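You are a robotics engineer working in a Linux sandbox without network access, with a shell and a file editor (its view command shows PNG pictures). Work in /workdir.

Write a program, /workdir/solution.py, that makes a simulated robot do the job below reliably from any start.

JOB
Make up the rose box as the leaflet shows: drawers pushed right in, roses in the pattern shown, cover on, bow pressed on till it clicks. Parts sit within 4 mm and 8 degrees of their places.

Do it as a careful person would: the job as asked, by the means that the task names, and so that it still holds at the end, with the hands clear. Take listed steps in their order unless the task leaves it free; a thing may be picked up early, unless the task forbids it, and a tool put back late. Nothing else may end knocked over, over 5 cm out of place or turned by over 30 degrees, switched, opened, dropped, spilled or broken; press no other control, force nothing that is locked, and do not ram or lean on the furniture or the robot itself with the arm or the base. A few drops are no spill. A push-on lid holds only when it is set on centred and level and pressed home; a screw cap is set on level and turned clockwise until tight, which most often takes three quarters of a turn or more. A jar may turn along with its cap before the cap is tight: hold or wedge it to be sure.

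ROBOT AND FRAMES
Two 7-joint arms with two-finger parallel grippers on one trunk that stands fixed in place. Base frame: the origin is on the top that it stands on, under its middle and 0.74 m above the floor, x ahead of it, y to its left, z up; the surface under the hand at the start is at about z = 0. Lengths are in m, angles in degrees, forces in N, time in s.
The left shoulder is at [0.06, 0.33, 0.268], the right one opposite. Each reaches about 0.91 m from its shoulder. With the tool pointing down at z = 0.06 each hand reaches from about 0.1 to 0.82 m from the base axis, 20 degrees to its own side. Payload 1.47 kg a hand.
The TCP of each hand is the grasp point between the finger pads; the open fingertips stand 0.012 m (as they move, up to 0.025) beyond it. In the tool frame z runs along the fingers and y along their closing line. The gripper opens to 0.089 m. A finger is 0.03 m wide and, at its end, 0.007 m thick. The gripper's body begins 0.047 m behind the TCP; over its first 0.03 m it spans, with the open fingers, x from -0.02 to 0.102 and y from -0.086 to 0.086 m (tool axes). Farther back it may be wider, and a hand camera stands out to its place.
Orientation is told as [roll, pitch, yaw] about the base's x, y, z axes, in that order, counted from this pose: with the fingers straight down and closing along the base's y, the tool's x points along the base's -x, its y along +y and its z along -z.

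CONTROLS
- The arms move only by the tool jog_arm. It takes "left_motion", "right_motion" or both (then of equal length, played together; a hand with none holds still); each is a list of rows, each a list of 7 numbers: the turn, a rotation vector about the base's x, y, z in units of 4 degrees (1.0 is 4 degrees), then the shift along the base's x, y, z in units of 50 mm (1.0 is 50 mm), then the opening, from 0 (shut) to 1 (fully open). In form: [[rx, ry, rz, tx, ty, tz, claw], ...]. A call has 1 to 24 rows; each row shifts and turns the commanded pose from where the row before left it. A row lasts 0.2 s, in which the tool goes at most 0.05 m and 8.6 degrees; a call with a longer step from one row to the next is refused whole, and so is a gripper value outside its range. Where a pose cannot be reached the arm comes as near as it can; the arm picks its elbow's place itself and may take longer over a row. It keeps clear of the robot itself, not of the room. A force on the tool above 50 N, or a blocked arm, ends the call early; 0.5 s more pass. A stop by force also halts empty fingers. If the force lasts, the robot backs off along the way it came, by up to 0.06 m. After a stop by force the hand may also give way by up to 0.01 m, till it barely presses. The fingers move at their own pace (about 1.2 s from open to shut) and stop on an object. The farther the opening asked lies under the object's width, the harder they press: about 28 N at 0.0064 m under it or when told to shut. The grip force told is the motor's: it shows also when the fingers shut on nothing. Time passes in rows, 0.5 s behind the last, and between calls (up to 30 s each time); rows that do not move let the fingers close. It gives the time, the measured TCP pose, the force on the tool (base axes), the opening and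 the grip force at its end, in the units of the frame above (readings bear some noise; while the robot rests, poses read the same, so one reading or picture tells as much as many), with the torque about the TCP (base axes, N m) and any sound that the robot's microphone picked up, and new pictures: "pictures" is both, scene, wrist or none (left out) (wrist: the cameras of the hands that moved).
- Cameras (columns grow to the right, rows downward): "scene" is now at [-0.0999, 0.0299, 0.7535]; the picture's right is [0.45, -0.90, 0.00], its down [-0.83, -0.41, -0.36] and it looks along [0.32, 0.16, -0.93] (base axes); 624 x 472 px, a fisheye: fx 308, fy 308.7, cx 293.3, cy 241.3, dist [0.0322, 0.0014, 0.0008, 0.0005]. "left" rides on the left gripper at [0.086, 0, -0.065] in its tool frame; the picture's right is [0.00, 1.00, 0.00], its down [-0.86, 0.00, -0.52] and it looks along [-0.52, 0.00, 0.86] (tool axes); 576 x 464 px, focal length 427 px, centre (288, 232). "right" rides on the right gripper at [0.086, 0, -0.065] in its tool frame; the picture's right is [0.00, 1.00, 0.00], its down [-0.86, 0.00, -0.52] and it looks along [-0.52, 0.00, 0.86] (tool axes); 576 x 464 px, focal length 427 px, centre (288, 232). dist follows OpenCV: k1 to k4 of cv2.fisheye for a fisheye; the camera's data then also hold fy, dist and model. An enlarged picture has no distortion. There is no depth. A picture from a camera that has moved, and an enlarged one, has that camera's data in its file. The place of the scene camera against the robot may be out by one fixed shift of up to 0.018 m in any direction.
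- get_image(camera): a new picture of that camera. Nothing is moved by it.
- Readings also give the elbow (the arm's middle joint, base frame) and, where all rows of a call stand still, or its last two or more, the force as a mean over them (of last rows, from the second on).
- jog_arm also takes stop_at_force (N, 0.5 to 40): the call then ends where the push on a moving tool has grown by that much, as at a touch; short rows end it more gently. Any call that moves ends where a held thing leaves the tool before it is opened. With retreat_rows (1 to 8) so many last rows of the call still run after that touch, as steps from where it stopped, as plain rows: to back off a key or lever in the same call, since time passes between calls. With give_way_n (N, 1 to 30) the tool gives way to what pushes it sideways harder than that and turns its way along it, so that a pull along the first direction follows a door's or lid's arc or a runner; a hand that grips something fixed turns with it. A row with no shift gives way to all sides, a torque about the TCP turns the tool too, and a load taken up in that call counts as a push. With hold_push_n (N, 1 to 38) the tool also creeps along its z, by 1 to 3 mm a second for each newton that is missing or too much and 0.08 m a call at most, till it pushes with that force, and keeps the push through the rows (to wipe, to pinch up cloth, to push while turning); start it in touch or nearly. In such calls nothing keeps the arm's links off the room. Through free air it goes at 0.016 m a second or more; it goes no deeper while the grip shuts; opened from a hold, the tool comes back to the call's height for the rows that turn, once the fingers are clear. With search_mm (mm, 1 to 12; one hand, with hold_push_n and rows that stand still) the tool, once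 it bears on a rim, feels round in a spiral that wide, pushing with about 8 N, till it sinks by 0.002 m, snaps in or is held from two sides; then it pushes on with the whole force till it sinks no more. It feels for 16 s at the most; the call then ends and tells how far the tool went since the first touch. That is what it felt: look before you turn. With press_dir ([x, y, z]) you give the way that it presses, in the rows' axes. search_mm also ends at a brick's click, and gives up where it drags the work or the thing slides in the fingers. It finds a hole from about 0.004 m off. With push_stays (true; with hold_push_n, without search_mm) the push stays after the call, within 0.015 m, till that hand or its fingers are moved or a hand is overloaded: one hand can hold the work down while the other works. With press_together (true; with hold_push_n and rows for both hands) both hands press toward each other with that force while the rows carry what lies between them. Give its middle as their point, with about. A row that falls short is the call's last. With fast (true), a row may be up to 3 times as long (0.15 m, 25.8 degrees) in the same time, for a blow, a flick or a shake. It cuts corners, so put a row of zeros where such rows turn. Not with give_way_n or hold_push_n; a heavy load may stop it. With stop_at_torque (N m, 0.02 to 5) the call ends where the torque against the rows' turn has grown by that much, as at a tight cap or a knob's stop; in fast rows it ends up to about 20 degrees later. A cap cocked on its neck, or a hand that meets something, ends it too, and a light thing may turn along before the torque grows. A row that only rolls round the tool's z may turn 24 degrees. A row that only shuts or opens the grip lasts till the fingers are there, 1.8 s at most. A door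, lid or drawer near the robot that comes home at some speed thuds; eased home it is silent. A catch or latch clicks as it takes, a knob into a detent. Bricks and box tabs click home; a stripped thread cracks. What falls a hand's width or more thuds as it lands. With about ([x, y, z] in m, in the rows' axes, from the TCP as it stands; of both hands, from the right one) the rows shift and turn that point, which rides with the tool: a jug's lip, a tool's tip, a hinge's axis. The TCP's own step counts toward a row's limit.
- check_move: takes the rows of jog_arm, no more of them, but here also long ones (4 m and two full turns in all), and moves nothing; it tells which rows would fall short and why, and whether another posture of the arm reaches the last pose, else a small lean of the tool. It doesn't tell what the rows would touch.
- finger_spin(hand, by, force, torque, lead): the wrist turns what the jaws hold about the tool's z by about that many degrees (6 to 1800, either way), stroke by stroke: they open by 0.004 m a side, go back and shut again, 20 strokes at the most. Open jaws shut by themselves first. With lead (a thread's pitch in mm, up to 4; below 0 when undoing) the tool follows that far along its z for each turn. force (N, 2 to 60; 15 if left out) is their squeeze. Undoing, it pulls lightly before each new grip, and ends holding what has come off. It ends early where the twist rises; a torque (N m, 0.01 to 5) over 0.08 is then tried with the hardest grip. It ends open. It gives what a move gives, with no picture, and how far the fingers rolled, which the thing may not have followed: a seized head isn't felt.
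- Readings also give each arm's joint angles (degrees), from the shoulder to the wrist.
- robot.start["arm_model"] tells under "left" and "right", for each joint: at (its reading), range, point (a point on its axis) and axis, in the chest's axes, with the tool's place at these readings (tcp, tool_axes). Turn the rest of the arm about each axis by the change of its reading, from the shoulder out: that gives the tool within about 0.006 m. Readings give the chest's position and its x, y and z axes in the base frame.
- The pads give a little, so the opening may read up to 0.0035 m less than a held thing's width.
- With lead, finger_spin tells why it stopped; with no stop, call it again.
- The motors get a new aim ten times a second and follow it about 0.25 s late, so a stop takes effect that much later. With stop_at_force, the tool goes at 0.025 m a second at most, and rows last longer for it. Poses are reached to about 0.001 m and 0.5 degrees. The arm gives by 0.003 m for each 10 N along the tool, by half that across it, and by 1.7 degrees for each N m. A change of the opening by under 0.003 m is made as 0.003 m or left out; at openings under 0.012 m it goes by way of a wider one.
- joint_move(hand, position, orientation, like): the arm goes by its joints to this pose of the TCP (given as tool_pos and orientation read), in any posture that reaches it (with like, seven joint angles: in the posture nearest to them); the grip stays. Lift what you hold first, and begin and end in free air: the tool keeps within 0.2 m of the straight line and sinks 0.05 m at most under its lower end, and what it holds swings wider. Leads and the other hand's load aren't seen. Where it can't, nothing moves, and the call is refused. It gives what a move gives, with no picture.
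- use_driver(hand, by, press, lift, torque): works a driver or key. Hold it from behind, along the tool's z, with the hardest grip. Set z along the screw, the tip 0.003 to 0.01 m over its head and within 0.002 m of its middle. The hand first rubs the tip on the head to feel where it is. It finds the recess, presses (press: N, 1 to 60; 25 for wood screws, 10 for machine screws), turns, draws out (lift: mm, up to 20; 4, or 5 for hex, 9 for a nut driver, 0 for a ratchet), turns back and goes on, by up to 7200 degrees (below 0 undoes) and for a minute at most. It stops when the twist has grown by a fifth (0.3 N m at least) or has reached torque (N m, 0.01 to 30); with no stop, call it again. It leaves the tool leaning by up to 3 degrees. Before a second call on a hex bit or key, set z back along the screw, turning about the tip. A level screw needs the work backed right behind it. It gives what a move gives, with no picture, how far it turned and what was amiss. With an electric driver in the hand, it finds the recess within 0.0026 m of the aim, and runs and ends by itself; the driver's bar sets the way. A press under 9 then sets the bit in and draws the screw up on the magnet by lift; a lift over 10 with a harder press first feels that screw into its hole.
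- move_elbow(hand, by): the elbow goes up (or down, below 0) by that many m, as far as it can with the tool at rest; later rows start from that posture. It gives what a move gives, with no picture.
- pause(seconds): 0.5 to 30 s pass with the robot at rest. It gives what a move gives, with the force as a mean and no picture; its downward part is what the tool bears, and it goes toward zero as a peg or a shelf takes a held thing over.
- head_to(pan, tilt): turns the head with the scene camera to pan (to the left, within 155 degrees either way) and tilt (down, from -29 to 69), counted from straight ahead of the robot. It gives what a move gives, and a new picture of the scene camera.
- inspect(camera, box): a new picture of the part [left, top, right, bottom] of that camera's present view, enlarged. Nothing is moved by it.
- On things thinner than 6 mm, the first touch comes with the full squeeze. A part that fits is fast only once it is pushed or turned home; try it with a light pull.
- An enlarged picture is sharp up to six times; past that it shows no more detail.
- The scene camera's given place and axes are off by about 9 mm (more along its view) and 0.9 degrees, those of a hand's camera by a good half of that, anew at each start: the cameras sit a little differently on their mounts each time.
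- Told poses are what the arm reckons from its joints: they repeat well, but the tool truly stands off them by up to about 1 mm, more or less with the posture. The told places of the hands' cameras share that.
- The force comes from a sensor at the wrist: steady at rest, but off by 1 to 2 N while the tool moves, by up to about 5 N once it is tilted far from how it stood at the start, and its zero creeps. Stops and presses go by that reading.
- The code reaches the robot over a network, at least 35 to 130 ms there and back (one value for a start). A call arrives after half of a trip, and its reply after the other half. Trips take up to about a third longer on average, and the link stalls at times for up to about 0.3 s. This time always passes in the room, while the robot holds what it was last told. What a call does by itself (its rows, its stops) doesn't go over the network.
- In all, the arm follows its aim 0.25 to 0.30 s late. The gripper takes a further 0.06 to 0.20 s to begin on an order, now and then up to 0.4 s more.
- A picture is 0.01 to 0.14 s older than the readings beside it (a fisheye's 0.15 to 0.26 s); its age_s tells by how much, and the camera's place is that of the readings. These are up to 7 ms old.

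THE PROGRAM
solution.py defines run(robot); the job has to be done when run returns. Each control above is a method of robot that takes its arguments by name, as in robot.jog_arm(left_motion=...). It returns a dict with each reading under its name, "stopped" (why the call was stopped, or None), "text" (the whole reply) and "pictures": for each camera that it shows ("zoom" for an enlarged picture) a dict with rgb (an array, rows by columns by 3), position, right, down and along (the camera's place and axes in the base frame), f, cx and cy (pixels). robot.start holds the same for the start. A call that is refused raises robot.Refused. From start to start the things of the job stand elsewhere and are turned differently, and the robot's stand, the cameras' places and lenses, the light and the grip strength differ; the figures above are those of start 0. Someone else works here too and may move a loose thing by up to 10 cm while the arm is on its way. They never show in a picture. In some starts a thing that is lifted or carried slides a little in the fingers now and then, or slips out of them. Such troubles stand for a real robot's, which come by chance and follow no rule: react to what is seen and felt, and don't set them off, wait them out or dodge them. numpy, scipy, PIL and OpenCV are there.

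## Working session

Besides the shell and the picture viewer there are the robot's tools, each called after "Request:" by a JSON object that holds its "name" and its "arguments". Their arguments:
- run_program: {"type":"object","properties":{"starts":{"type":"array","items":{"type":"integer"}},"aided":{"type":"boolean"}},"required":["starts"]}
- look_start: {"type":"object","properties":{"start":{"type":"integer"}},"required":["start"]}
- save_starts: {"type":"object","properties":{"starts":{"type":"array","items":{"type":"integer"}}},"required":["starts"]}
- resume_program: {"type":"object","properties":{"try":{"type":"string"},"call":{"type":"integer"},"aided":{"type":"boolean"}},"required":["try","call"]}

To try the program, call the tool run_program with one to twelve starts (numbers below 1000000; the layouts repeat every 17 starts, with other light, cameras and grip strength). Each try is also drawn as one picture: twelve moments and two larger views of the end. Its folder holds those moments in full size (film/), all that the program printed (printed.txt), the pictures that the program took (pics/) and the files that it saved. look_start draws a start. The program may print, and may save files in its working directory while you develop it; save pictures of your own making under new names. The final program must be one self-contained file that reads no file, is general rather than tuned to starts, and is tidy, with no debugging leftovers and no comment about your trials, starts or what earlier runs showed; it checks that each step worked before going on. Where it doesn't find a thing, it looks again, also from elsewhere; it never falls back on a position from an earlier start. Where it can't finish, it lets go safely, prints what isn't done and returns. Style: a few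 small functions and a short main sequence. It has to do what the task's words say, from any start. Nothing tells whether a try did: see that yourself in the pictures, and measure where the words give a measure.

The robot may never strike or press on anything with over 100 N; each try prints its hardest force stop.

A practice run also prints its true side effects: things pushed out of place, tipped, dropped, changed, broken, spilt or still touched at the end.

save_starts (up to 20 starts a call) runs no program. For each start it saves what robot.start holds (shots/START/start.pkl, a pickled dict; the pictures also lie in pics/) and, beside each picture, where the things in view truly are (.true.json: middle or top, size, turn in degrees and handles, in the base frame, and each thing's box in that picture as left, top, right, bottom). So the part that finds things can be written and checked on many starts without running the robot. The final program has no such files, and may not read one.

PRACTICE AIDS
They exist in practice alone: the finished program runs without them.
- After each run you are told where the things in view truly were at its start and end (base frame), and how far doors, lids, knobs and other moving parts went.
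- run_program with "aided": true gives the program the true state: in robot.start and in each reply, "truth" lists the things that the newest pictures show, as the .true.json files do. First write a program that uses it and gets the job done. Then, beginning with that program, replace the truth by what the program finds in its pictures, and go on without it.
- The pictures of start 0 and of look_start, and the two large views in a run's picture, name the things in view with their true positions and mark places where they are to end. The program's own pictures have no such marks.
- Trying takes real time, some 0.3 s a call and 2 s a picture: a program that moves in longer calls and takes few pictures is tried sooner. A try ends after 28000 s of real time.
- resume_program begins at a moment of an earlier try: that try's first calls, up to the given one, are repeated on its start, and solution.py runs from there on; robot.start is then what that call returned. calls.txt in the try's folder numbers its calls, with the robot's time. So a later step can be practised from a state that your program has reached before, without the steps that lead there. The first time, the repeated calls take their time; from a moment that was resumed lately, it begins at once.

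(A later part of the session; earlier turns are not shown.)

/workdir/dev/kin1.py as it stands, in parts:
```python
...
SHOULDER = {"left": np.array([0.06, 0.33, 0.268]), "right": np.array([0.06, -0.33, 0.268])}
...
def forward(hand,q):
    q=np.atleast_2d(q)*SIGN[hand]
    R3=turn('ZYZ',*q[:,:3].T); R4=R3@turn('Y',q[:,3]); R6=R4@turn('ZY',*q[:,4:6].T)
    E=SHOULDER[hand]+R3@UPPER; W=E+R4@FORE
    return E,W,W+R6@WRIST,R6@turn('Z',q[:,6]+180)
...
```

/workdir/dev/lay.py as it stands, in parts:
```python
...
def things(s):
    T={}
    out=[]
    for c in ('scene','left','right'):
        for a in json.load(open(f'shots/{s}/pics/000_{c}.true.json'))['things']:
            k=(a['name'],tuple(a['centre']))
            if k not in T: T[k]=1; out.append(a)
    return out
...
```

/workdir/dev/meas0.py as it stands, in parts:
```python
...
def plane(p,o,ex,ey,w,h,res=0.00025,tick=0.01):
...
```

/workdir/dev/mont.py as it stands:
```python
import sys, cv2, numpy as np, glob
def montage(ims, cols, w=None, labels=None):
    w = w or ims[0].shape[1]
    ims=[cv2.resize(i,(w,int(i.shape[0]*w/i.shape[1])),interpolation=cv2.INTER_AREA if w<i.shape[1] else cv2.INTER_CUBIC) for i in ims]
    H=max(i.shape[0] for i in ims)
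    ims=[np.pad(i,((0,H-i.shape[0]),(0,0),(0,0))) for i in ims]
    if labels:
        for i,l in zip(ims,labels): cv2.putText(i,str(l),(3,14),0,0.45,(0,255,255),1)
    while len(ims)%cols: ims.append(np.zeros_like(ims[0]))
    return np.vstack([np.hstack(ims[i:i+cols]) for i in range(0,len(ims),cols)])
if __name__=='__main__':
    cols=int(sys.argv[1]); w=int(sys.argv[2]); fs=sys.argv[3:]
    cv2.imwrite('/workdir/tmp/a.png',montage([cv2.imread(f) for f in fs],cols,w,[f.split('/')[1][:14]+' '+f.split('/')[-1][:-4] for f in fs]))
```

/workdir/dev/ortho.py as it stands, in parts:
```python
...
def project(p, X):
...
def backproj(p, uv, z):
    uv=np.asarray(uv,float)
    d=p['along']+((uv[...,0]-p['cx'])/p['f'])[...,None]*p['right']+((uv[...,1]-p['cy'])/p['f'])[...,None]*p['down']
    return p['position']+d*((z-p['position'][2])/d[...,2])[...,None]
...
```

Request:
{"name": "run_program", "arguments": {"starts": [2], "aided": true}}

```text
start 2: the program ran to its end; ended at 66 s after 30 calls; force stops 0; side effects: none; picture: runs/012_start2/film.png
truly, at the start (base frame, m): rose box middle [0.311, -0.097, 0.037], turned -89.0 degrees; soap drawer middle [0.493, -0.175, 0.015], turned -180.0 degrees; soap drawer middle [0.528, -0.34, 0.015], turned -178.0 degrees; soap rose middle [0.467, 0.242, 0.031], turned -55.0 degrees; soap rose middle [0.351, 0.111, 0.038], turned -99.0 degrees; soap rose middle [0.342, 0.054, 0.038], turned -99.0 degrees; soap rose middle [0.302, 0.177, 0.038], turned -99.0 degrees; soap rose middle [0.293, 0.12, 0.038], turned -99.0 degrees; soap rose middle [0.285, 0.062, 0.038], turned -99.0 degrees; soap rose middle [0.379, 0.269, 0.031], turned 111.0 degrees; soap rose middle [0.236, 0.128, 0.038], turned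 -99.0 degrees; soap rose middle [0.227, 0.071, 0.038], turned -99.0 degrees; soap rose middle [0.187, 0.194, 0.038], turned -99.0 degrees; soap rose middle [0.179, 0.137, 0.038], turned -99.0 degrees; soap rose middle [0.17, 0.08, 0.038], turned -99.0 degrees; clear cover middle [0.329, -0.316, 0.037], turned 2.0 degrees
truly, at the end (base frame, m): rose box middle [0.311, -0.097, 0.037], turned -89.0 degrees; soap drawer middle [0.493, -0.175, 0.015], turned -180.0 degrees; soap drawer middle [0.528, -0.34, 0.015], turned -178.0 degrees; soap rose middle [0.467, 0.242, 0.031], turned -55.0 degrees; soap rose middle [0.351, 0.111, 0.038], turned -99.0 degrees; soap rose middle [0.342, 0.054, 0.038], turned -99.0 degrees; soap rose middle [0.302, 0.177, 0.038], turned -99.0 degrees; soap rose middle [0.293, 0.12, 0.038], turned -99.0 degrees; soap rose middle [0.285, 0.062, 0.038], turned -99.0 degrees; soap rose middle [0.379, 0.269, 0.031], turned 111.0 degrees; soap rose middle [0.236, 0.128, 0.038], turned -99.0 degrees; soap rose middle [0.227, 0.071, 0.038], turned -99.0 degrees; soap rose middle [0.187, 0.194, 0.038], turned -99.0 degrees; soap rose middle [0.179, 0.137, 0.038], turned -99.0 degrees; soap rose middle [0.17, 0.08, 0.038], turned -99.0 degrees; clear cover middle [0.329, -0.316, 0.037], turned 2.0 degrees
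like [  15.  -33.   -0.  135.   -0.   78. -165.] got [  17.  -33.   -1.  135.   -1.   78. -164.]
like [ 13. -33.   2. 135.   1.  78. 104.] got [ 12. -33.   2. 135.   1.  78. 103.]
like [  32.   -2.   -8.  124.   -0.   58. -156.] got [  34.   -2.  -10.  124.   -0.   58. -156.]
t=33.5 left pos=[0.4704, 0.1494, 0.1198] o=[-0.2, 0.0, -0.1] F=[0.3, -0.1, -0.6] T=[0.02, 0.03, 0.01] gap=0.0 gf=22.7 
[32.9, 4.8, -9.3, 130.6, 1.3, 44.6, -157.4]
t=38.9 left pos=[0.583, 0.1495, 0.1201] o=[-0.2, 0.0, -0.1] F=[-0.3, -0.1, -0.2] T=[0.02, -0.04, 0.01] gap=0.0 gf=22.6 ['stopped in row 13 (left hand): FORCE']
[27.0, 22.7, -8.9, 105.9, 4.6, 51.7, -164.2]
t=40.1 left pos=[0.5931, 0.1504, 0.1201] o=[-0.2, 0.0, -0.1] F=[-0.6, -0.2, 0.6] T=[0.01, -0.03, -0.01] gap=0.0 gf=23.0 
t=42.3 left pos=[0.5009, 0.1505, 0.2199] o=[-0.2, 0.0, -0.1] F=[0.0, 0.1, 0.0] T=[-0.01, 0.0, 0.01] gap=0.0 gf=22.6 
t=49.3 left pos=[0.6513, 0.1502, 0.2201] o=[-0.2, 0.1, -0.1] F=[-1.0, -0.1, -0.2] T=[-0.01, -0.01, 0.0] gap=0.0 gf=22.8 ['stopped in row 16 (left hand): FORCE']
t=50.7 left pos=[0.4998, 0.1494, 0.2497] o=[-0.2, -0.2, -0.1] F=[-0.2, -0.1, 0.2] T=[0.02, -0.03, 0.0] gap=0.0 gf=22.9 
like [  12.  -38.   -3.  121.   -2.   96. -171.] got [  14.  -38.   -5.  121.   -3.   96. -170.]
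```

```bash
cd /workdir && cat > dev/ov.py <<'E'
import pickle,sys,cv2,numpy as np
sys.path.insert(0,'dev')
from ortho import *
from kin1 import *
from mont import montage
def hand_spheres(g):
    tip=np.sqrt(0.055**2-(g/2-0.009)**2)-0.030
    S=[(0,0,-0.067,0.02),(0.084,0,-0.066,0.022),(0.055,0,-0.1,0.025),(0,0,-0.17,0.045),(0,0,-0.235,0.05)]
    for s in (-1,1):
        S+=[(x,s*(g/2+0.003),tip-0.003,0.003) for x in (-0.012,0,0.012)]
        S+=[(x,s*(g/2+0.006),tip-0.024,0.006) for x in (-0.009,0.009)]
        S+=[(0,s*(g/2+0.014),tip-0.045,0.014),(0,s*(g/2+0.022),-0.066,0.02),(0,s*0.02,-0.11,0.04)]
    return np.array(S)
L=pickle.load(open('runs/012_start2/log.pkl','rb'))
ims=[]
for p in L:
    im=cv2.resize(p['rgb'][...,::-1].copy(),None,fx=2,fy=2)
    if 'st' in p:
        for h in ('left','right'):
            if h==p['cam']: continue
            E,W,P,R=[a[0] for a in forward(h,np.array(p['st'][h+'_joint angles']))]
            S=hand_spheres(p['st'][h+'_finger_gap']); C=list(zip(P+S[:,:3]@R.T,S[:,3]))
            C+=[(E,0.08),(W,0.07),(SHOULDER[h],0.08),((E+W)/2,0.06),((E+SHOULDER[h])/2,0.07)]
            for c,r in C:
                uv=project(p,c)
                if np.isfinite(uv).all(): cv2.circle(im,tuple((uv*2).astype(int)),int(2*r*p['f']/np.linalg.norm(c-p['position'])),(0,255,0),1,16)
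    ims.append(im)
cv2.imwrite('tmp/a.png',montage([ims[i] for i in (0,1,2,4,5,6,7,8,9)],3,640,[str(i) for i in range(9)]))
E
python3 dev/ov.py
```

```text
(no output)
```

View /workdir/tmp/a.png

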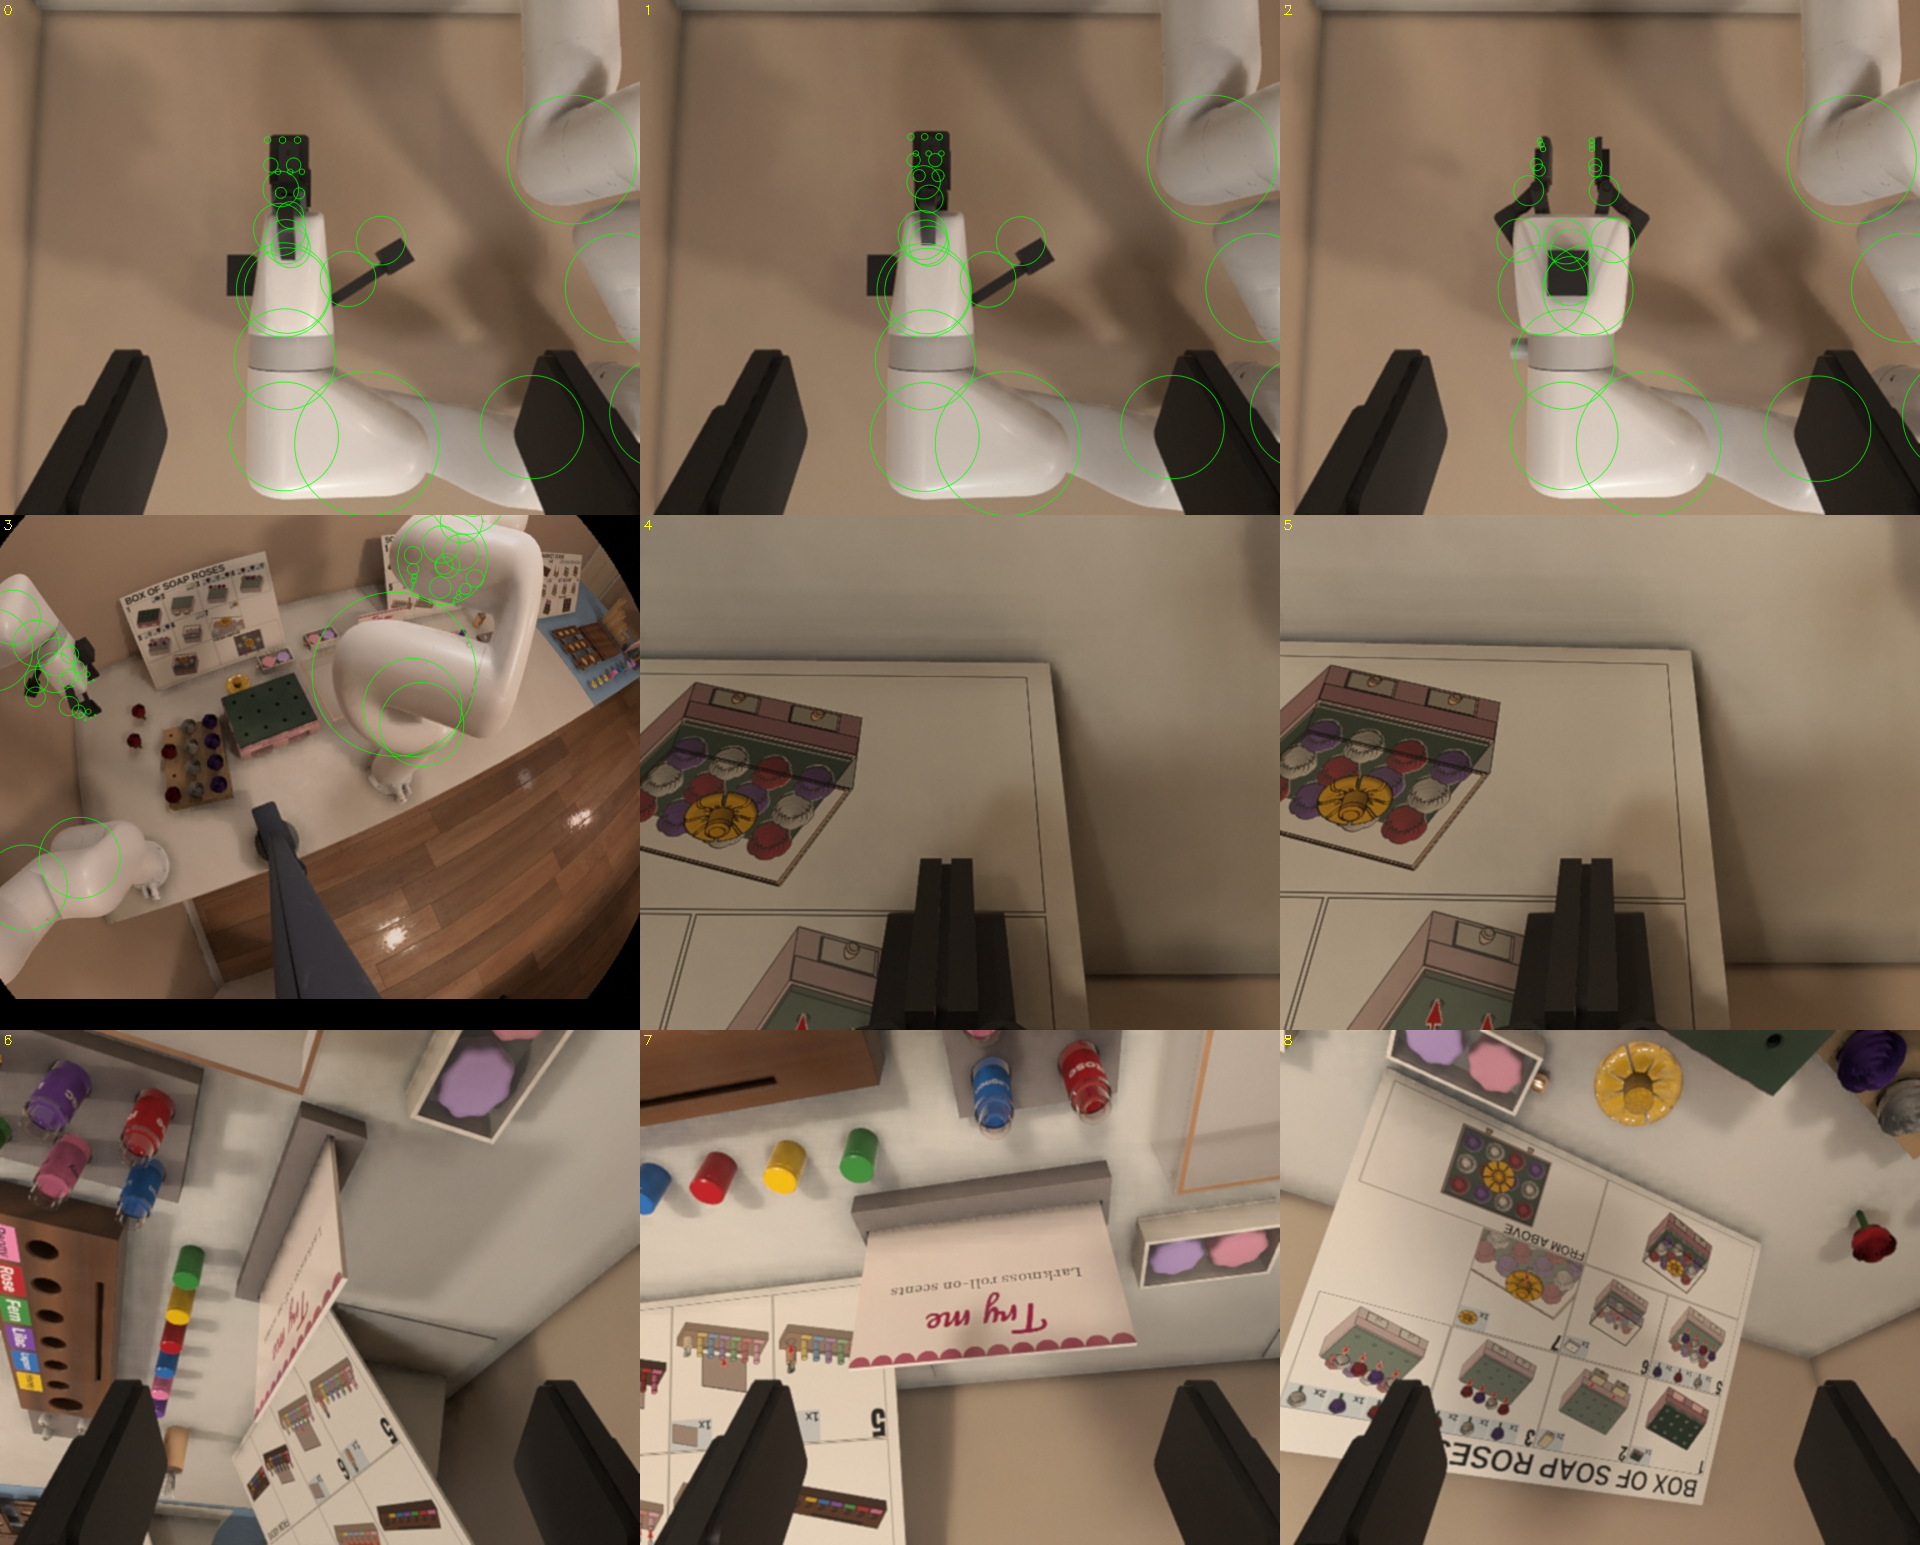

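```bash
cd /workdir && cat > src/00_head.py <<'E'
"""Make up the rose box: drawers in, roses in the leaflet's pattern, cover on, bow clicked on.

Lengths are in metres and angles in degrees. A thing's yaw turns its own axes about the base's z;
the box has its long side along its own x and its drawer slots toward its own -y.
"""
from dataclasses import dataclass, field, replace
from itertools import product

import cv2
import numpy as np
from scipy import ndimage, optimize
from scipy.spatial.transform import Rotation

# The leaflet's pattern from above, back row first, with the drawers toward the viewer.
PATTERN = [["red", "white", "purple", "red"],
           ["white", "purple", "red", "white"],
           ["purple", "red", "white", "purple"]]

# The parts.
BOX_HALF, FOAM_HALF, RIM_Z, FOAM_Z = np.array([0.106, 0.081]), np.array([0.102, 0.077]), 0.064, 0.074
HOLES = np.array([[x, y, FOAM_Z] for y in (0.05, 0, -0.05) for x in (-0.075, -0.025, 0.025, 0.075)])
SLOTS_X = (-0.05, 0.05)
DRAWER_HALF, DRAWER_Z, KNOB = np.array([0.028, 0.05]), 0.029, 0.013
HEAD_RADIUS, HEAD_TO_TOP, HEAD_TO_TIP = 0.02, 0.0165, 0.046
COVER_Z, PEG_Z, BOW_RADIUS, BOW_Z = 0.05, 0.074, 0.036, 0.03

# The robot.
SHOULDER = {"left": np.array([0.06, 0.33, 0.268]), "right": np.array([0.06, -0.33, 0.268])}
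JOINT_SIGN = {"left": np.array([-1, 1, -1, 1, -1, 1, -1]), "right": np.ones(7)}
JOINT_RANGE = np.array([[-168, -110, -168, 3, -168, -88, -170], [168, 112, 168, 177, 168, 170, 170]])
UPPER_ARM, FOREARM = np.array([0.0525, 0, 0.293]), np.array([-0.0775, 0, 0.3425])
WRIST = np.array([-0.076, 0, 0.2468])
CAMERA_PLACE, CAMERA_TILT = np.array([0.086, 0, -0.065]), 31.0
FULL_GAP = 0.0888
UP = np.array([0, 0, 1.0])


class Trouble(Exception):
    """A step did not work out."""
E
cat > src/10_geometry.py <<'E'


# ---------------------------------------------------------------- geometry

def norm(v):
    return np.linalg.norm(v, axis=-1)


def unit(v):
    return v / np.maximum(norm(v), 1e-12)[..., None]


def wrap(angle, period=360):
    return (angle + period / 2) % period - period / 2


def heading(v):
    return np.degrees(np.arctan2(v[1], v[0]))


def at_height(point, z):
    return np.array([point[0], point[1], z])


def turn(axes, *angles):
    return Rotation.from_euler(axes, np.stack(np.broadcast_arrays(*angles), -1), degrees=True).as_matrix()


def tool_axes(yaw, lean=0.0):
    """Fingers down, camera opposite to yaw; a positive lean moves the hand's body toward yaw."""
    return turn("ZY", yaw, lean) @ np.diag([-1.0, 1, -1])


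def lattice(half, step):
    """Points that fill a rectangle round the origin, its edges included."""
    xs, ys = (np.linspace(-h, h, int(np.ceil(2 * h / step)) + 1) for h in half)
    return np.array([[x, y, 0] for x in xs for y in ys])


def forward(side, joints):
    """Elbow, wrist, TCP and tool axes for rows of joint angles."""
    q = np.atleast_2d(joints) * JOINT_SIGN[side]
    upper = turn("ZYZ", *q[:, :3].T)
    fore = upper @ turn("Y", q[:, 3])
    last = fore @ turn("ZY", *q[:, 4:6].T)
    elbow = SHOULDER[side] + upper @ UPPER_ARM
    wrist = elbow + fore @ FOREARM
    return elbow, wrist, wrist + last @ WRIST, last @ turn("Z", q[:, 6] + 180)


def inverse(side, pos, axes):
    """Rows of joint angles that reach a pose: closed form, for each of many angles of the last joint."""
    roll = np.repeat(np.arange(-170, 171, 2.0), 2)
    last = axes @ turn("Z", 180 - roll)
    span = pos - last @ WRIST - SHOULDER[side]
    bend = (norm(span) ** 2 - norm(UPPER_ARM) ** 2 - norm(FOREARM) ** 2) / (2 * norm(UPPER_ARM) * norm(FOREARM))
    elbow = np.degrees(np.arccos(bend.clip(-1, 1)) + np.arctan2(*UPPER_ARM[::2]) - np.arctan2(*FOREARM[::2]))
    slant = np.degrees(np.arctan2(*(UPPER_ARM + turn("Y", elbow) @ FOREARM).T[::2]))
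    along, hinge = unit(span), last[:, :, 1]
    share = (along * hinge).sum(1)
    across = hinge - share[:, None] * along
    cos = -share / np.tan(np.radians(elbow - slant)) / np.maximum(norm(across), 1e-9)
    sin = np.resize([1, -1], len(roll)) * np.sqrt((1 - cos ** 2).clip(0))
    inward = unit(cos[:, None] * unit(across) + sin[:, None] * np.cross(along, unit(across)))
    upper = np.stack([inward, np.cross(along, inward), along], -1) @ turn("Y", -slant)
    rest = (upper @ turn("Y", elbow)).transpose(0, 2, 1) @ last
    q = np.degrees([np.arctan2(upper[:, 1, 2], upper[:, 0, 2]), np.arccos(upper[:, 2, 2].clip(-1, 1)),
                    np.arctan2(upper[:, 2, 1], -upper[:, 2, 0]), np.radians(elbow),
                    np.arctan2(-rest[:, 0, 1], rest[:, 1, 1]), np.arctan2(-rest[:, 2, 0], rest[:, 2, 2]),
                    np.radians(roll)]).T[(abs(bend) < 1) & (abs(cos) < 1)]
    q = wrap(np.r_[q, q * [1, -1, 1, 1, 1, 1, 1] + [180, 0, 180, 0, 0, 0, 0]] * JOINT_SIGN[side])
    return q[((q > JOINT_RANGE[0]) & (q < JOINT_RANGE[1])).all(1)]


def finger_reach(gap):
    """How far the fingertips stand beyond the TCP."""
    return np.sqrt(0.055 ** 2 - (gap / 2 - 0.009) ** 2) - 0.03


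def hand_balls(gap):
    """The hand as balls (x, y, z, radius) in its tool axes."""
    tip = finger_reach(gap)
    balls = [(0, 0, -0.068, 0.021), (-0.038, 0, -0.1, 0.024), (0.06, 0, -0.11, 0.012),
             (0, 0, -0.175, 0.044), (0, 0, -0.25, 0.055)]
    for s in (-1, 1):
        balls += [(x, s * (gap / 2 + 0.003), tip - 0.003, 0.003) for x in (-0.012, 0, 0.012)]
        balls += [(x, s * (gap / 2 + 0.006), tip - 0.022, 0.006) for x in (-0.009, 0.009)]
        balls += [(0, s * (gap / 2 + 0.012), tip - 0.048, 0.015), (0, s * (gap / 2 + 0.03), -0.055, 0.017),
                  (0, s * 0.03, -0.068, 0.021), (0, s * 0.018, -0.115, 0.038), (0.092, s * 0.008, -0.085, 0.02)]
    return np.array(balls)


def placed(balls, pos, axes):
    """Balls given in tool axes, in the base frame (for one pose or for rows of poses)."""
    centres = np.expand_dims(pos, -2) + balls[:, :3] @ np.swapaxes(axes, -1, -2)
    return np.concatenate([centres, np.broadcast_to(balls[:, 3:], centres.shape[:-1] + (1,))], -1)


def arm_balls(side, joints):
    """Upper arm (first three), forearm and wrist as balls, for rows of joint angles."""
    elbow, wrist = forward(side, joints)[:2]
    shoulder = np.broadcast_to(SHOULDER[side], elbow.shape)
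    chain = [(shoulder, 0.075), ((shoulder + elbow) / 2, 0.07), (elbow, 0.085),
             (0.65 * elbow + 0.35 * wrist, 0.06), (0.3 * elbow + 0.7 * wrist, 0.055), (wrist, 0.07)]
    return np.stack([np.c_[centre, np.full(len(elbow), radius)] for centre, radius in chain], 1)


def ball_gaps(a, b):
    """Least distance between two sets of balls (the leading axes broadcast)."""
    a, b = a[..., :, None, :], b[..., None, :, :]
    return (norm(a[..., :3] - b[..., :3]) - a[..., 3] - b[..., 3]).min((-1, -2))


@dataclass(eq=False)
class Block:
    """A solid: a cuboid with half sizes, grown by a radius."""
    centre: np.ndarray
    half: tuple
    axes: np.ndarray = field(default_factory=lambda: np.eye(3))
    radius: float = 0.0

    def distance(self, points):
        out = abs((points - self.centre) @ self.axes) - self.half
        return norm(out.clip(0)) + out.max(-1).clip(None, 0) - self.radius


def clearance(balls, solids):
    """Distance of each ball to the nearest of the solids."""
    gaps = [solid.distance(balls[..., :3]) for solid in solids]
    return np.min(gaps + [np.ones(balls.shape[:-1])], axis=0) - balls[..., 3]


STAND = [Block(np.array([0, 0, 0.4]), (0.015, 0.015, 0.4), radius=0.015),
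         Block(np.array([0.01, 0, 0.03]), (0.055, 0.05, 0.03)),
         Block(np.array([0.03, 0, 0.12]), (0.05, 0.03, 0.06))]
STAND += [Block(at_height(shoulder, 0.12), (0, 0, 0.15), radius=0.068) for shoulder in SHOULDER.values()]
E
python3 - <<'E'
import pickle,sys,cv2,numpy as np
sys.path.insert(0,'/workdir/dev')
from ortho import *
L=pickle.load(open('/workdir/runs/012_start2/log.pkl','rb'))
p=L[-1]
# leaflet corners in picture 8 of the montage (scale 640/576)
c=(np.array([[1393,1080],[1760,1241],[1703,1504]])-[1280,1030])*576/640
A,B=backproj(p,c[:2],0.003); print(A,B,np.linalg.norm(A-B))
d=backproj(p,c[2],0)-p['position']; e=(B-A)/np.linalg.norm(B-A)
t=(B-p['position'])@e/(d@e); T=p['position']+t*d; print(T,T-B,np.linalg.norm(T-B))
E
```

```text
[ 0.55170282 -0.21939336  0.003     ] [0.55096003 0.18368337 0.003     ] 0.403077414795678
[0.70153225 0.18396084 0.25862945] [0.15057222 0.00027748 0.25562945] 0.29667909347317606
```

```bash
cd /workdir && cat > src/20_arm.py <<'E'


# ---------------------------------------------------------------- arms

@dataclass(eq=False)
class Move:
    """A way to do a step: the arm travels to the first pose and jogs through the others."""
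    arm: "Arm"
    poses: list
    cost: float = 0.0
    gap: float = FULL_GAP
    load: np.ndarray = field(default_factory=lambda: np.zeros((0, 4)))
    postures: np.ndarray = None


def best_move(options, ignore=(), worst=12.0):
    """The cheapest of the moves in closeness to things and in posture, or None if all are too bad."""
    options = [move for move in options if all(norm(pos - SHOULDER[move.arm.side]) < 0.9 for pos, _ in move.poses)]
    if not options:
        return None
    table = options[0].arm.table
    solids = table.solids(ignore)
    for move in options:
        balls = np.r_[hand_balls(move.gap), move.load]
        balls = np.concatenate([placed(balls, *pose) for pose in move.poses])
        gaps = clearance(balls, solids)
        move.cost += 25 * (0.008 - gaps).clip(0).sum() + 300 * (-gaps).clip(0).sum() + table.clutter_cost(balls)
    best = None
    for move in sorted(options, key=lambda m: m.cost):
        if move.cost >= worst:
            break
        move.cost += move.arm.choose_postures(move, solids)
        if move.cost < worst:
            best, worst = move, move.cost
    return best


class Arm:
    """One arm with its hand and its camera."""

    def __init__(self, side, robot, readings, table):
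        self.side, self.robot, self.readings, self.table = side, robot, readings, table
        self.other = None
        self.asked_gap = FULL_GAP
        self.load = np.zeros((0, 4))
        self.resting = False
        self.camera = Camera(side, robot)

    pos = property(lambda self: np.array(self.readings[self.side + "_tool_pos"]))
    axes = property(lambda self: turn("xyz", *self.readings[self.side + "_orientation"]) @ tool_axes(0))
    joints = property(lambda self: np.array(self.readings[self.side + "_joint angles"]))
    gap = property(lambda self: self.readings[self.side + "_finger_gap"])
    force = property(lambda self: np.array(self.readings[self.side + "_ft_force"]))

    def call(self, control, **arguments):
        self.readings.update(getattr(self.robot, control)(**arguments))
        self.resting = False
        return self.readings["stopped"]

    def jog(self, pos=None, axes=None, step=0.04, rows=1, **options):
        """Goes straight to a pose; tells why it was stopped, if it was."""
        shift = np.zeros(3) if pos is None else pos - self.pos
        spin = np.zeros(3) if axes is None else Rotation.from_matrix(axes @ self.axes.T).as_rotvec(degrees=True)
        count = int(np.ceil(max(rows, norm(shift) / step, norm(spin) / 6)))
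        row = [float(v) for v in (*spin / count / 4, *shift / count / 0.05, self.asked_gap / FULL_GAP)]
        for done in range(0, count, 24):
            stopped = self.call("jog_arm", **{self.side + "_motion": [row] * min(24, count - done)}, **options)
            if stopped:
                return stopped
        return None

    def feel(self, pos, force=3.0, step=0.005):
        """Goes slowly toward pos; tells whether it touched something on the way."""
        return bool(self.jog(pos, step=step, stop_at_force=force))

    def set_gap(self, gap):
        """Asks the fingers for a gap and gives the one that they reach."""
        self.asked_gap = min(gap, FULL_GAP)
        self.jog()
        return self.gap

    def balls(self):
        return np.r_[arm_balls(self.side, self.joints)[0],
                     placed(np.r_[hand_balls(self.gap), self.load], self.pos, self.axes)]

    def link_gaps(self, joints, solids):
        """For rows of joint angles: the least room between the links and the room or the robot."""
        links = arm_balls(self.side, joints)
        hand = placed(hand_balls(FULL_GAP)[[1, 3, 11, 12, 14, 21, 22, 24]], *forward(self.side, joints)[2:])
        return np.min([clearance(links[:, 1:], solids + STAND).min(1) if False else np.ones(len(links)),
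                       clearance(links[:, 2:], solids).min(1),
                       ball_gaps(np.concatenate([links, hand], 1), self.other.balls()) - 0.02,
                       ball_gaps(hand, links[:, :3]) + 0.01,
                       ball_gaps(links[:, 5:], links[:, :2]) + 0.02], axis=0)

    def posture_cost(self, joints, solids):
        gaps = self.link_gaps(joints, solids)
        limit = np.minimum(joints - JOINT_RANGE[0], JOINT_RANGE[1] - joints).min(1)
        elbow = forward(self.side, joints)[0]
        return (np.where(gaps < 0, np.inf, 25 * (0.04 - gaps).clip(0)) + 0.03 * (15 - limit).clip(0)
                + 4 * (0.57 - elbow[:, 2]) + 0.004 * abs(joints[:, 4]) + 0.04 * (55 - joints[:, 3]).clip(0))

    def choose_postures(self, move, solids):
        """Ranks the postures to begin a move in, and gives the cost of the best."""
        later = None
        for pose in move.poses[::-1]:
            joints = inverse(self.side, *pose)
            if not len(joints):
                return np.inf
            cost = self.posture_cost(joints, solids)
            if later:
                change = abs(joints[:, None] - later[0][None]).max(2)
                cost = np.maximum(cost, (later[1] + 0.03 * (change - 35).clip(0)).min(1))
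            later = joints, cost
        cost = cost + 0.001 * abs(joints - self.joints).sum(1)
        order = np.argsort(cost)
        move.postures = joints[order[cost[order] < cost.min() + 1]][:40:3]
        return cost.min()

    def way_is_clear(self, start, end):
        joints = np.linspace(start, end, 17)
        solids = self.table.solids()
        hand = placed(np.r_[hand_balls(self.gap), self.load], *forward(self.side, joints)[2:])
        for gaps in (clearance(hand, solids).min(1) - 0.02, self.link_gaps(joints, solids) - 0.01,
                     hand[..., 2].min(1) - 0.15):
            if gaps.min() < min(0, gaps[0], gaps[-1]) - 0.004:
                return False
        return True

    def swing(self, joints, pos, axes):
        """A move by the joints; tells whether the arm got there."""
        orientation = Rotation.from_matrix(axes @ tool_axes(0)).as_euler("xyz", degrees=True)
        try:
            return not self.call("joint_move", hand=self.side, position=pos.tolist(),
                                 orientation=orientation.tolist(), like=joints.tolist())
        except self.robot.Refused:
            return False

    def detours(self, goal):
        """High postures by way of which the goal can be reached."""
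        turns = [heading(forward(self.side, q)[2][0] - SHOULDER[self.side]) * JOINT_SIGN[self.side][0]
                 for q in (self.joints, goal)]
        for reach, base, roll in product(((-15, 110), (5, 75)), (np.mean(turns), *turns, 0), (self.joints[6], goal[6])):
            via = np.array([base, reach[0], 0, reach[1], 0, 180 - sum(reach), roll])
            if self.way_is_clear(self.joints, via) and self.way_is_clear(via, goal):
                yield via

    def travel(self, move):
        """Takes the arm through free air to the first pose of a move."""
        for _ in range(3):
            direct = [goal for goal in move.postures if self.way_is_clear(self.joints, goal)]
            if any(self.swing(goal, *move.poses[0]) for goal in direct[:2]):
                return
            via = next((via for goal in move.postures[:3] for via in self.detours(goal)), None)
            if via is None or not self.swing(via, *(part[0] for part in forward(self.side, via)[2:])):
                self.jog(self.pos + 0.06 * UP)
        raise Trouble(f"the {self.side} arm finds no free way")

    def rest(self):
        """Holds the hand high, to its own side and away from the box."""
        if self.resting:
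            return
        outward = JOINT_SIGN[self.side][0] * -1
        options = []
        for angle, spin in product(range(-15, 91, 15), (0, 45, 90)):
            pos = at_height(SHOULDER[self.side], 0.41) + turn("Z", outward * angle) @ [0.41, 0, 0]
            near = 0 if self.table.box is None else max(0, 0.6 - norm(pos[:2] - self.table.box.pos[:2]))
            cost = 8 * near + abs(angle - (0 if self.side == "left" else 30)) / 60
            options.append(Move(self, [(pos, tool_axes(outward * (angle + spin)))], cost, self.gap, self.load))
        move = best_move(options)
        if move is None:
            raise Trouble(f"the {self.side} arm finds no place to rest")
        self.travel(move)
        self.resting = True


def begin(move, what):
    """Gets the other arm out of the way and the move's arm to its first pose; gives that arm."""
    if move is None:
        raise Trouble(f"no arm can {what}")
    move.arm.other.rest()
    move.arm.travel(move)
    return move.arm


def look_moves(arms, target, distance, elevations=(88, 72, 59), yaws=range(0, 360, 30)):
    """Moves that point a hand's camera at a target."""
    for arm, elevation, yaw in product(arms, elevations, yaws):
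        axes = tool_axes(yaw, elevation - 90 + CAMERA_TILT)
        eye = target - distance * turn("ZY", yaw, elevation)[:, 0]
        yield Move(arm, [(eye - axes @ CAMERA_PLACE, axes)], 0.03 * abs(elevation - elevations[0]), arm.gap, arm.load)
E
python3 - <<'E'
import re
s=open('/workdir/src/20_arm.py').read()
s=s.replace("""clearance(links[:, 1:], solids + STAND).min(1) if False else np.ones(len(links)),
                       clearance(links[:, 2:], solids).min(1),""","""clearance(links[:, 2:], solids).min(1),""")
open('/workdir/src/20_arm.py','w').write(s)
E
```

```text
(no output)
```

```bash
cd /workdir && python3 - <<'E'
s=open('/workdir/src/20_arm.py').read()
s=s.replace("""        hand = placed(hand_balls(FULL_GAP)[[1, 3, 11, 12, 14, 21, 22, 24]], *forward(self.side, joints)[2:])
""","""        hand = hand_balls(FULL_GAP)
        hand = placed(hand[hand[:, 3] > 0.01], *forward(self.side, joints)[2:])
""")
open('/workdir/src/20_arm.py','w').write(s)
E
cat > src/15_camera.py <<'E'


# ---------------------------------------------------------------- pictures

class Camera:
    """A camera with what has been learnt of it: how it sits on its mount, and its colour cast."""

    def __init__(self, name, robot):
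        self.name, self.robot = name, robot
        self.mount = np.zeros(7)  # turn (radians) and shift in its own axes, share of focal length
        self.white = None

    def view(self, box=None):
        if box is None:
            return View(self, self.robot.get_image(camera=self.name)["pictures"][self.name])
        return View(self, self.robot.inspect(camera=self.name, box=box)["pictures"]["zoom"])


class View:
    """A picture and the way between its pixels and the base frame."""

    def __init__(self, camera, picture):
        self.camera, self.picture = camera, picture
        self.rgb = np.asarray(picture["rgb"], np.float32)
        self.centre = np.array([picture["cx"], picture["cy"]])
        self.told_axes = np.array([picture["right"], picture["down"], picture["along"]]).T

    eye = property(lambda self: self.picture["position"] + self.told_axes @ self.camera.mount[3:6])
    axes = property(lambda self: self.told_axes @ Rotation.from_rotvec(self.camera.mount[:3]).as_matrix())
    focal = property(lambda self: self.picture["f"] * (1 + self.camera.mount[6]))

    def pixels(self, points):
        local = (points - self.eye) @ self.axes
        return self.centre + self.focal * local[..., :2] / local[..., 2:].clip(1e-3)

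    def rays(self, pixels):
        flat = (np.asarray(pixels, float) - self.centre) / self.focal
        return unit(np.concatenate([flat, np.ones_like(flat[..., :1])], -1) @ self.axes.T)

    def ground(self, pixels, z):
        """Where the pixels' rays meet a level plane."""
        rays = self.rays(pixels)
        return self.eye + rays * (z - self.eye[2]) / rays[..., 2:]
E
cat > dev/s1.py <<'E'

import pickle
class Table:
    def __init__(s): s.box=None; s.fixed=list(STAND)+[Block(np.array([0,0,-0.5]),(3,3,0.5))]; s.things=[]
    def solids(s,ignore=()): return s.fixed+s.things
    def clutter_cost(s,b): return 0
class B: pass
def run(robot):
    log=[]
    try: body(robot,log)
    finally: pickle.dump(log,open('log.pkl','wb'))
def body(robot,log):
    table=Table(); rd=dict(robot.start)
    arms=[Arm(s,robot,rd,table) for s in ('left','right')]; L,R=arms; L.other,R.other=R,L
    T={}
    def pic(cam,tag,box=None):
        r=robot.get_image(camera=cam) if box is None else robot.inspect(camera=cam,box=box)
        p=dict(r['pictures'][cam if box is None else 'zoom']); p.update(cam=cam,tag=tag,truth=r.get('truth'),st={k:v for k,v in rd.items() if k not in('pictures','truth','arm_model')})
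        for a in r.get('truth') or []: T[(a['name'],tuple(a['centre']))]=a
        log.append(p); return p
    L.rest(); R.rest(); print(L.joints,R.joints,rd['time'])
    robot.head_to(pan=10,tilt=58); p=pic('scene','raw')
    ax=np.array([p['right'],p['down'],p['along']]).T
    for y in (-0.28,0.14,0.58):
        l=unit(np.array([0.36,y,0])-p['position'])@ax
        c=[p['cx'],p['cy']]+p['f']*np.arccos(l[2])*unit(l[:2])
        pic('scene','tile',[int(v) for v in np.r_[(c-145).clip(0),np.minimum(c+145,[623,471])]])
    get=lambda n:[a for a in T.values() if n in a['name']]
    c=lambda a,z: at_height(a['centre'],z)
    box=get('rose box')[0]; table.box=B(); table.box.pos=c(box,0); cover=get('cover')[0]
    wall=max(0.45,max(a['centre'][1] for a in get('soap rose'))+0.06, cover['centre'][1]+0.74)
    table.fixed+=[Block(np.array([0,wall+1,0]),(3,1,3)),Block(np.array([1.73,0,0]),(1,3,3)),Block(np.array([0.3,0,0]),(0.25,1,0.08)),
        Block(np.array([0.605,cover['centre'][1]+0.3,0.128]),(0.003,0.24,0.15),turn('Y',30))]
    def look(arms_,t,d,tag,**kw):
        m=best_move(look_moves(arms_,t,d,**kw))
        if m is None: print('none',tag,t); return
        t0=rd['time']; a=begin(m,'look'); pic(a.side,tag); print(tag,a.side,round(m.cost,2),a.joints.round(),round(rd['time']-t0,1))
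        return m
    for a in (R,L):
        a.resting=False
        m=look([a],c(box,0.074),0.25,'box')
        if m:
            y=heading(-m.poses[0][1][:,0])
            look([a],c(box,0.074),0.22,'box',yaws=[y+d for d in (90,120,150,-90,-120,-150,180)],elevations=(59,70))
            look([a],c(box,0.04),0.25,'side',yaws=[box['yaw']+90,box['yaw']+65,box['yaw']+115],elevations=(50,60))
        if a is R:
            for t in get('drawer'): look(arms,c(t,0.025),0.2,'drawer',elevations=(59,),yaws=[t['yaw']+90,t['yaw']-90])
            look(arms,c(cover,0.05),0.27,'cover',elevations=(65,))
            for t in get('bow'): look(arms,c(t,0.02),0.19,'bow',elevations=(59,))
    rs=get('soap rose'); rack=[t for t in rs if t['foot_top_z'][0]>0.004]
    for t in rack[::4]+[t for t in rs if t not in rack]:
        if t['tilt']>10:
            m=look(arms,c(t,0.03),0.2,'tipped')
            if m: look(arms,c(t,0.03),0.2,'tipped',elevations=(59,))
        else: look(arms,c(t,0.06),0.19,'rose',elevations=(59,45,72))
    look([L],np.array([0.04,0,0.12]),0.33,'mast',elevations=(25,35),yaws=[-110,-130])
    look([L],np.array([0.2,min(wall-0.2,0.55),0.05]),0.4,'wide')
E
cat src/00_head.py src/10_geometry.py src/15_camera.py src/20_arm.py dev/s1.py > solution.py; python3 -c "import solution"
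```

```text
(no output)
```

Request:
{"name": "run_program", "arguments": {"starts": [6], "aided": true}}

```text
start 6: the program crashed; ended at 4 s after 9 calls; force stops 0; side effects: none; picture: runs/013_start6/film.png
truly, at the start (base frame, m): rose box middle [0.256, -0.053, 0.037], turned -93.0 degrees; soap drawer middle [0.43, -0.129, 0.015], turned -170.0 degrees; soap drawer middle [0.607, -0.296, 0.015], turned 141.0 degrees; soap rose middle [0.529, 0.236, 0.034], turned 149.0 degrees; soap rose middle [0.436, 0.163, 0.038], turned -87.0 degrees; soap rose middle [0.439, 0.105, 0.038], turned -87.0 degrees; soap rose middle [0.482, 0.311, 0.031], turned -17.0 degrees; soap rose middle [0.378, 0.16, 0.038], turned -87.0 degrees; soap rose middle [0.381, 0.103, 0.038], turned -87.0 degrees; soap rose middle [0.308, 0.4, 0.016], turned 3.0 degrees; soap rose middle [0.32, 0.158, 0.038], turned -87.0 degrees; soap rose middle [0.323, 0.1, 0.038], turned -87.0 degrees; soap rose middle [0.117, 0.226, 0.031], turned 178.0 degrees; soap rose middle [0.262, 0.155, 0.038], turned -87.0 degrees; soap rose middle [0.265, 0.097, 0.038], turned -87.0 degrees; clear cover middle [0.291, -0.309, 0.037], turned -1.0 degrees
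truly, at the end (base frame, m): rose box middle [0.256, -0.053, 0.037], turned -93.0 degrees; soap drawer middle [0.43, -0.129, 0.015], turned -170.0 degrees; soap drawer middle [0.607, -0.296, 0.015], turned 141.0 degrees; soap rose middle [0.529, 0.236, 0.034], turned 149.0 degrees; soap rose middle [0.436, 0.163, 0.038], turned -87.0 degrees; soap rose middle [0.439, 0.105, 0.038], turned -87.0 degrees; soap rose middle [0.482, 0.311, 0.031], turned -17.0 degrees; soap rose middle [0.378, 0.16, 0.038], turned -87.0 degrees; soap rose middle [0.381, 0.103, 0.038], turned -87.0 degrees; soap rose middle [0.308, 0.4, 0.016], turned 3.0 degrees; soap rose middle [0.32, 0.158, 0.038], turned -87.0 degrees; soap rose middle [0.323, 0.1, 0.038], turned -87.0 degrees; soap rose middle [0.117, 0.226, 0.031], turned 178.0 degrees; soap rose middle [0.262, 0.155, 0.038], turned -87.0 degrees; soap rose middle [0.265, 0.097, 0.038], turned -87.0 degrees; clear cover middle [0.291, -0.309, 0.037], turned -1.0 degrees
Traceback (most recent call last):
  File "solution.py", line 419, in run
    try: body(robot,log)
         ~~~~^^^^^^^^^^^
  File "solution.py", line 430, in body
    L.rest(); R.rest(); print(L.joints,R.joints,rd['time'])
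    ~~~~~~^^
  File "solution.py", line 391, in rest
    self.travel(move)
    ~~~~~~~~~~~^^^^^^
  File "solution.py", line 375, in travel
    raise Trouble(f"the {self.side} arm finds no free way")
<run_path>.Trouble: the left arm finds no free way
```

```bash
cd /workdir && cat runs/013_start6/calls.txt; ls runs/013_start6; python3 - <<'E'
import pickle,numpy as np
from solution import *
class Rb:
    class Refused(Exception): pass
    start=pickle.load(open('shots/6/start.pkl','rb'))
    def joint_move(s,**k): print(k); raise SystemExit
    def jog_arm(s,**k): print(k); raise SystemExit
body(Rb(),[])
E
```

```text
1 1.9 s joint_move
2 2.8 s joint_move
3 3.7 s joint_move
calls.txt
film
film.png
log.pkl
pics
printed.txt
solution.py
{'hand': 'left', 'position': [[0.47, 0.33, 0.41]], 'orientation': [0.0, 0.0, 89.99999999999999], 'like': [-35.63644436095353, -13.201650019762099, 29.98351879257143, 98.74753613061364, 6.561018090319067, 92.71982428498427, -96.00000000000001]}
```

```bash
cd /workdir && python3 - <<'E'
s=open('src/10_geometry.py').read()
s=s.replace("""    return Rotation.from_euler(axes, np.stack(np.broadcast_arrays(*angles), -1), degrees=True).as_matrix()
""","""    \"\"\"Rotation matrices from Euler angles, each a number or an array.\"\"\"
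    angles = np.stack(np.broadcast_arrays(*angles), -1)
    matrices = Rotation.from_euler(axes, angles.reshape(-1, len(axes)), degrees=True).as_matrix()
    return matrices.reshape(angles.shape[:-1] + (3, 3))
""")
open('src/10_geometry.py','w').write(s)
E
cat src/00_head.py src/10_geometry.py src/15_camera.py src/20_arm.py dev/s1.py > solution.py
cat > dev/mock.py <<'E'
import pickle,sys,numpy as np,time
sys.path.insert(0,'/workdir'); sys.path.insert(0,'/workdir/dev')
from solution import *
from lay import things
class Rb:
    class Refused(Exception): pass
    def __init__(s,n):
        s.start=pickle.load(open(f'/workdir/shots/{n}/start.pkl','rb')); s.st=dict(s.start); s.T=things(n); s.st['stopped']=None
    def joint_move(s,hand,position,orientation,like):
        s.st[hand+'_joint angles']=like; s.st[hand+'_tool_pos']=position; s.st[hand+'_orientation']=orientation; s.st['time']+=1; return s.st
    def jog_arm(s,**k): print('JOG'); return s.st
    def head_to(s,**k): pass
    def get_image(s,camera): return dict(pictures=s.start['pictures'],truth=s.T)
    def inspect(s,camera,box): return dict(pictures={'zoom':s.start['pictures']['scene']},truth=s.T)
for n in sys.argv[1:]:
    t=time.time(); body(Rb(int(n)),[]); print(time.time()-t)
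E
python3 dev/mock.py 6 5
```

```text
[-35.63644436 -13.20165002  29.98351879  98.74753613   6.56101809
  92.71982428 -96.        ] [ -23.43333717  -11.20523133   -5.62922175   98.84133209   -1.09308855
   92.31079966 -134.        ] 2.0
box right 0.24 [ -23.   15.   75.  112.   -2.   91. -154.] 1.0
box right 0.39 [ 51. -21.   8. 143.   3.  58. -64.] 1.0
side right 0.1 [ 52. -23.  18. 147.  -2.  56. -82.] 1.0
drawer right 0.23 [-36.  -1.  67. 134.   1.  46. -70.] 1.0
drawer right 0.52 [ -0.  19.   3. 109.  -1.  52. 132.] 2.0
cover right 0.5 [ -0. -52.   2. 158.  -3.  78. 122.] 1.0
box left 0.3 [   4.   15.   49.  105.   12.   82. -130.] 2.0
box left 0.25 [ -7.  -3.  71. 123.   3.  58. -28.] 1.0
side left 0.15 [ 15.  -7.  60. 129.  -3.  55. -82.] 1.0
rose left 0.11 [ 11.  -6.  15. 136.   2.  50. -96.] 1.0
rose left 0.2 [ 15. -28.  21. 154.  12.  53. -94.] 1.0
tipped left 0.3 [-12.  -8.  22. 155. -28.   4.  38.] 1.0
tipped left 0.25 [-11.  11.  22. 120.  -5.  50.  44.] 1.0
rose left 0.1 [-22.  -3.  23. 132.   2.  50.  60.] 1.0
tipped left 0.23 [-54. -12.  54. 142.  -6.  70. 150.] 1.0
tipped left 0.69 [-37. -39.  26. 164.  20.  54. -88.] 2.0
rose right 1.42 [ 41.  13.  40. 122.   1.  38. 138.] 2.0
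none mast [0.04 0.   0.12]
wide left 0.85 [  -3.  -39.    0.  130.   14.  114. -150.] 2.0
1.9658503532409668
[  0.         -11.14315385   0.          98.84401386   0.
  92.29913999 -90.        ] [ -23.43333717  -11.20523133   -5.62922175   98.84133209   -1.09308855
   92.31079966 -134.        ] 2.0
box right 0.49 [ 41.  21.  30. 105.   1.  30. -24.] 1.0
box right 1.11 [ 79.  41. -14.  64.   9.  76. 156.] 1.0
none side [0.28  0.317 0.04 ]
drawer right 0.37 [ 57.  26.  -5.  99.   3.  55. 144.] 1.0
drawer right 0.5 [ 39.  37.  -2.  81.   1.  62. 110.] 1.0
cover right 0.18 [ 53.  -3.  11. 121.  -5.  65. 126.] 1.0
bow left 0.14 [ -8.  -7.   4. 145.   1.  42. -94.] 2.0
box left 0.25 [  19.  -22.  -27.  137.    3.   90. -154.] 1.0
box left 0.49 [  6. -46.   0. 160.   0.  67. -24.] 1.0
side left 1.44 [   9.  -63.   -1.  167.   -0.   77. -148.] 1.0
rose left 0.18 [ -26.   -7.   -7.  136.   -1.   50. -152.] 1.0
rose left 0.14 [ -40.  -25.   -3.  153.   -2.   52. -132.] 1.0
rose left 0.21 [ -31.   11.   -1.  115.    0.   54. -152.] 1.0
rose left 0.1 [ -41.   -5.  -16.  135.   -2.   50. -146.] 1.0
rose left 0.33 [ -84.  -39.   -0.  162.   -0.   56. -114.] 1.0
rose left 0.73 [-61. -37.   2. 161.   1.  71.   0.] 1.0
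mast left 0.75 [ 21. -57.   1. 159.  33.  90.  68.] 1.0
wide left 0.38 [-37. -21.   1. 118. -17. 106. 142.] 1.0
1.7197747230529785
```

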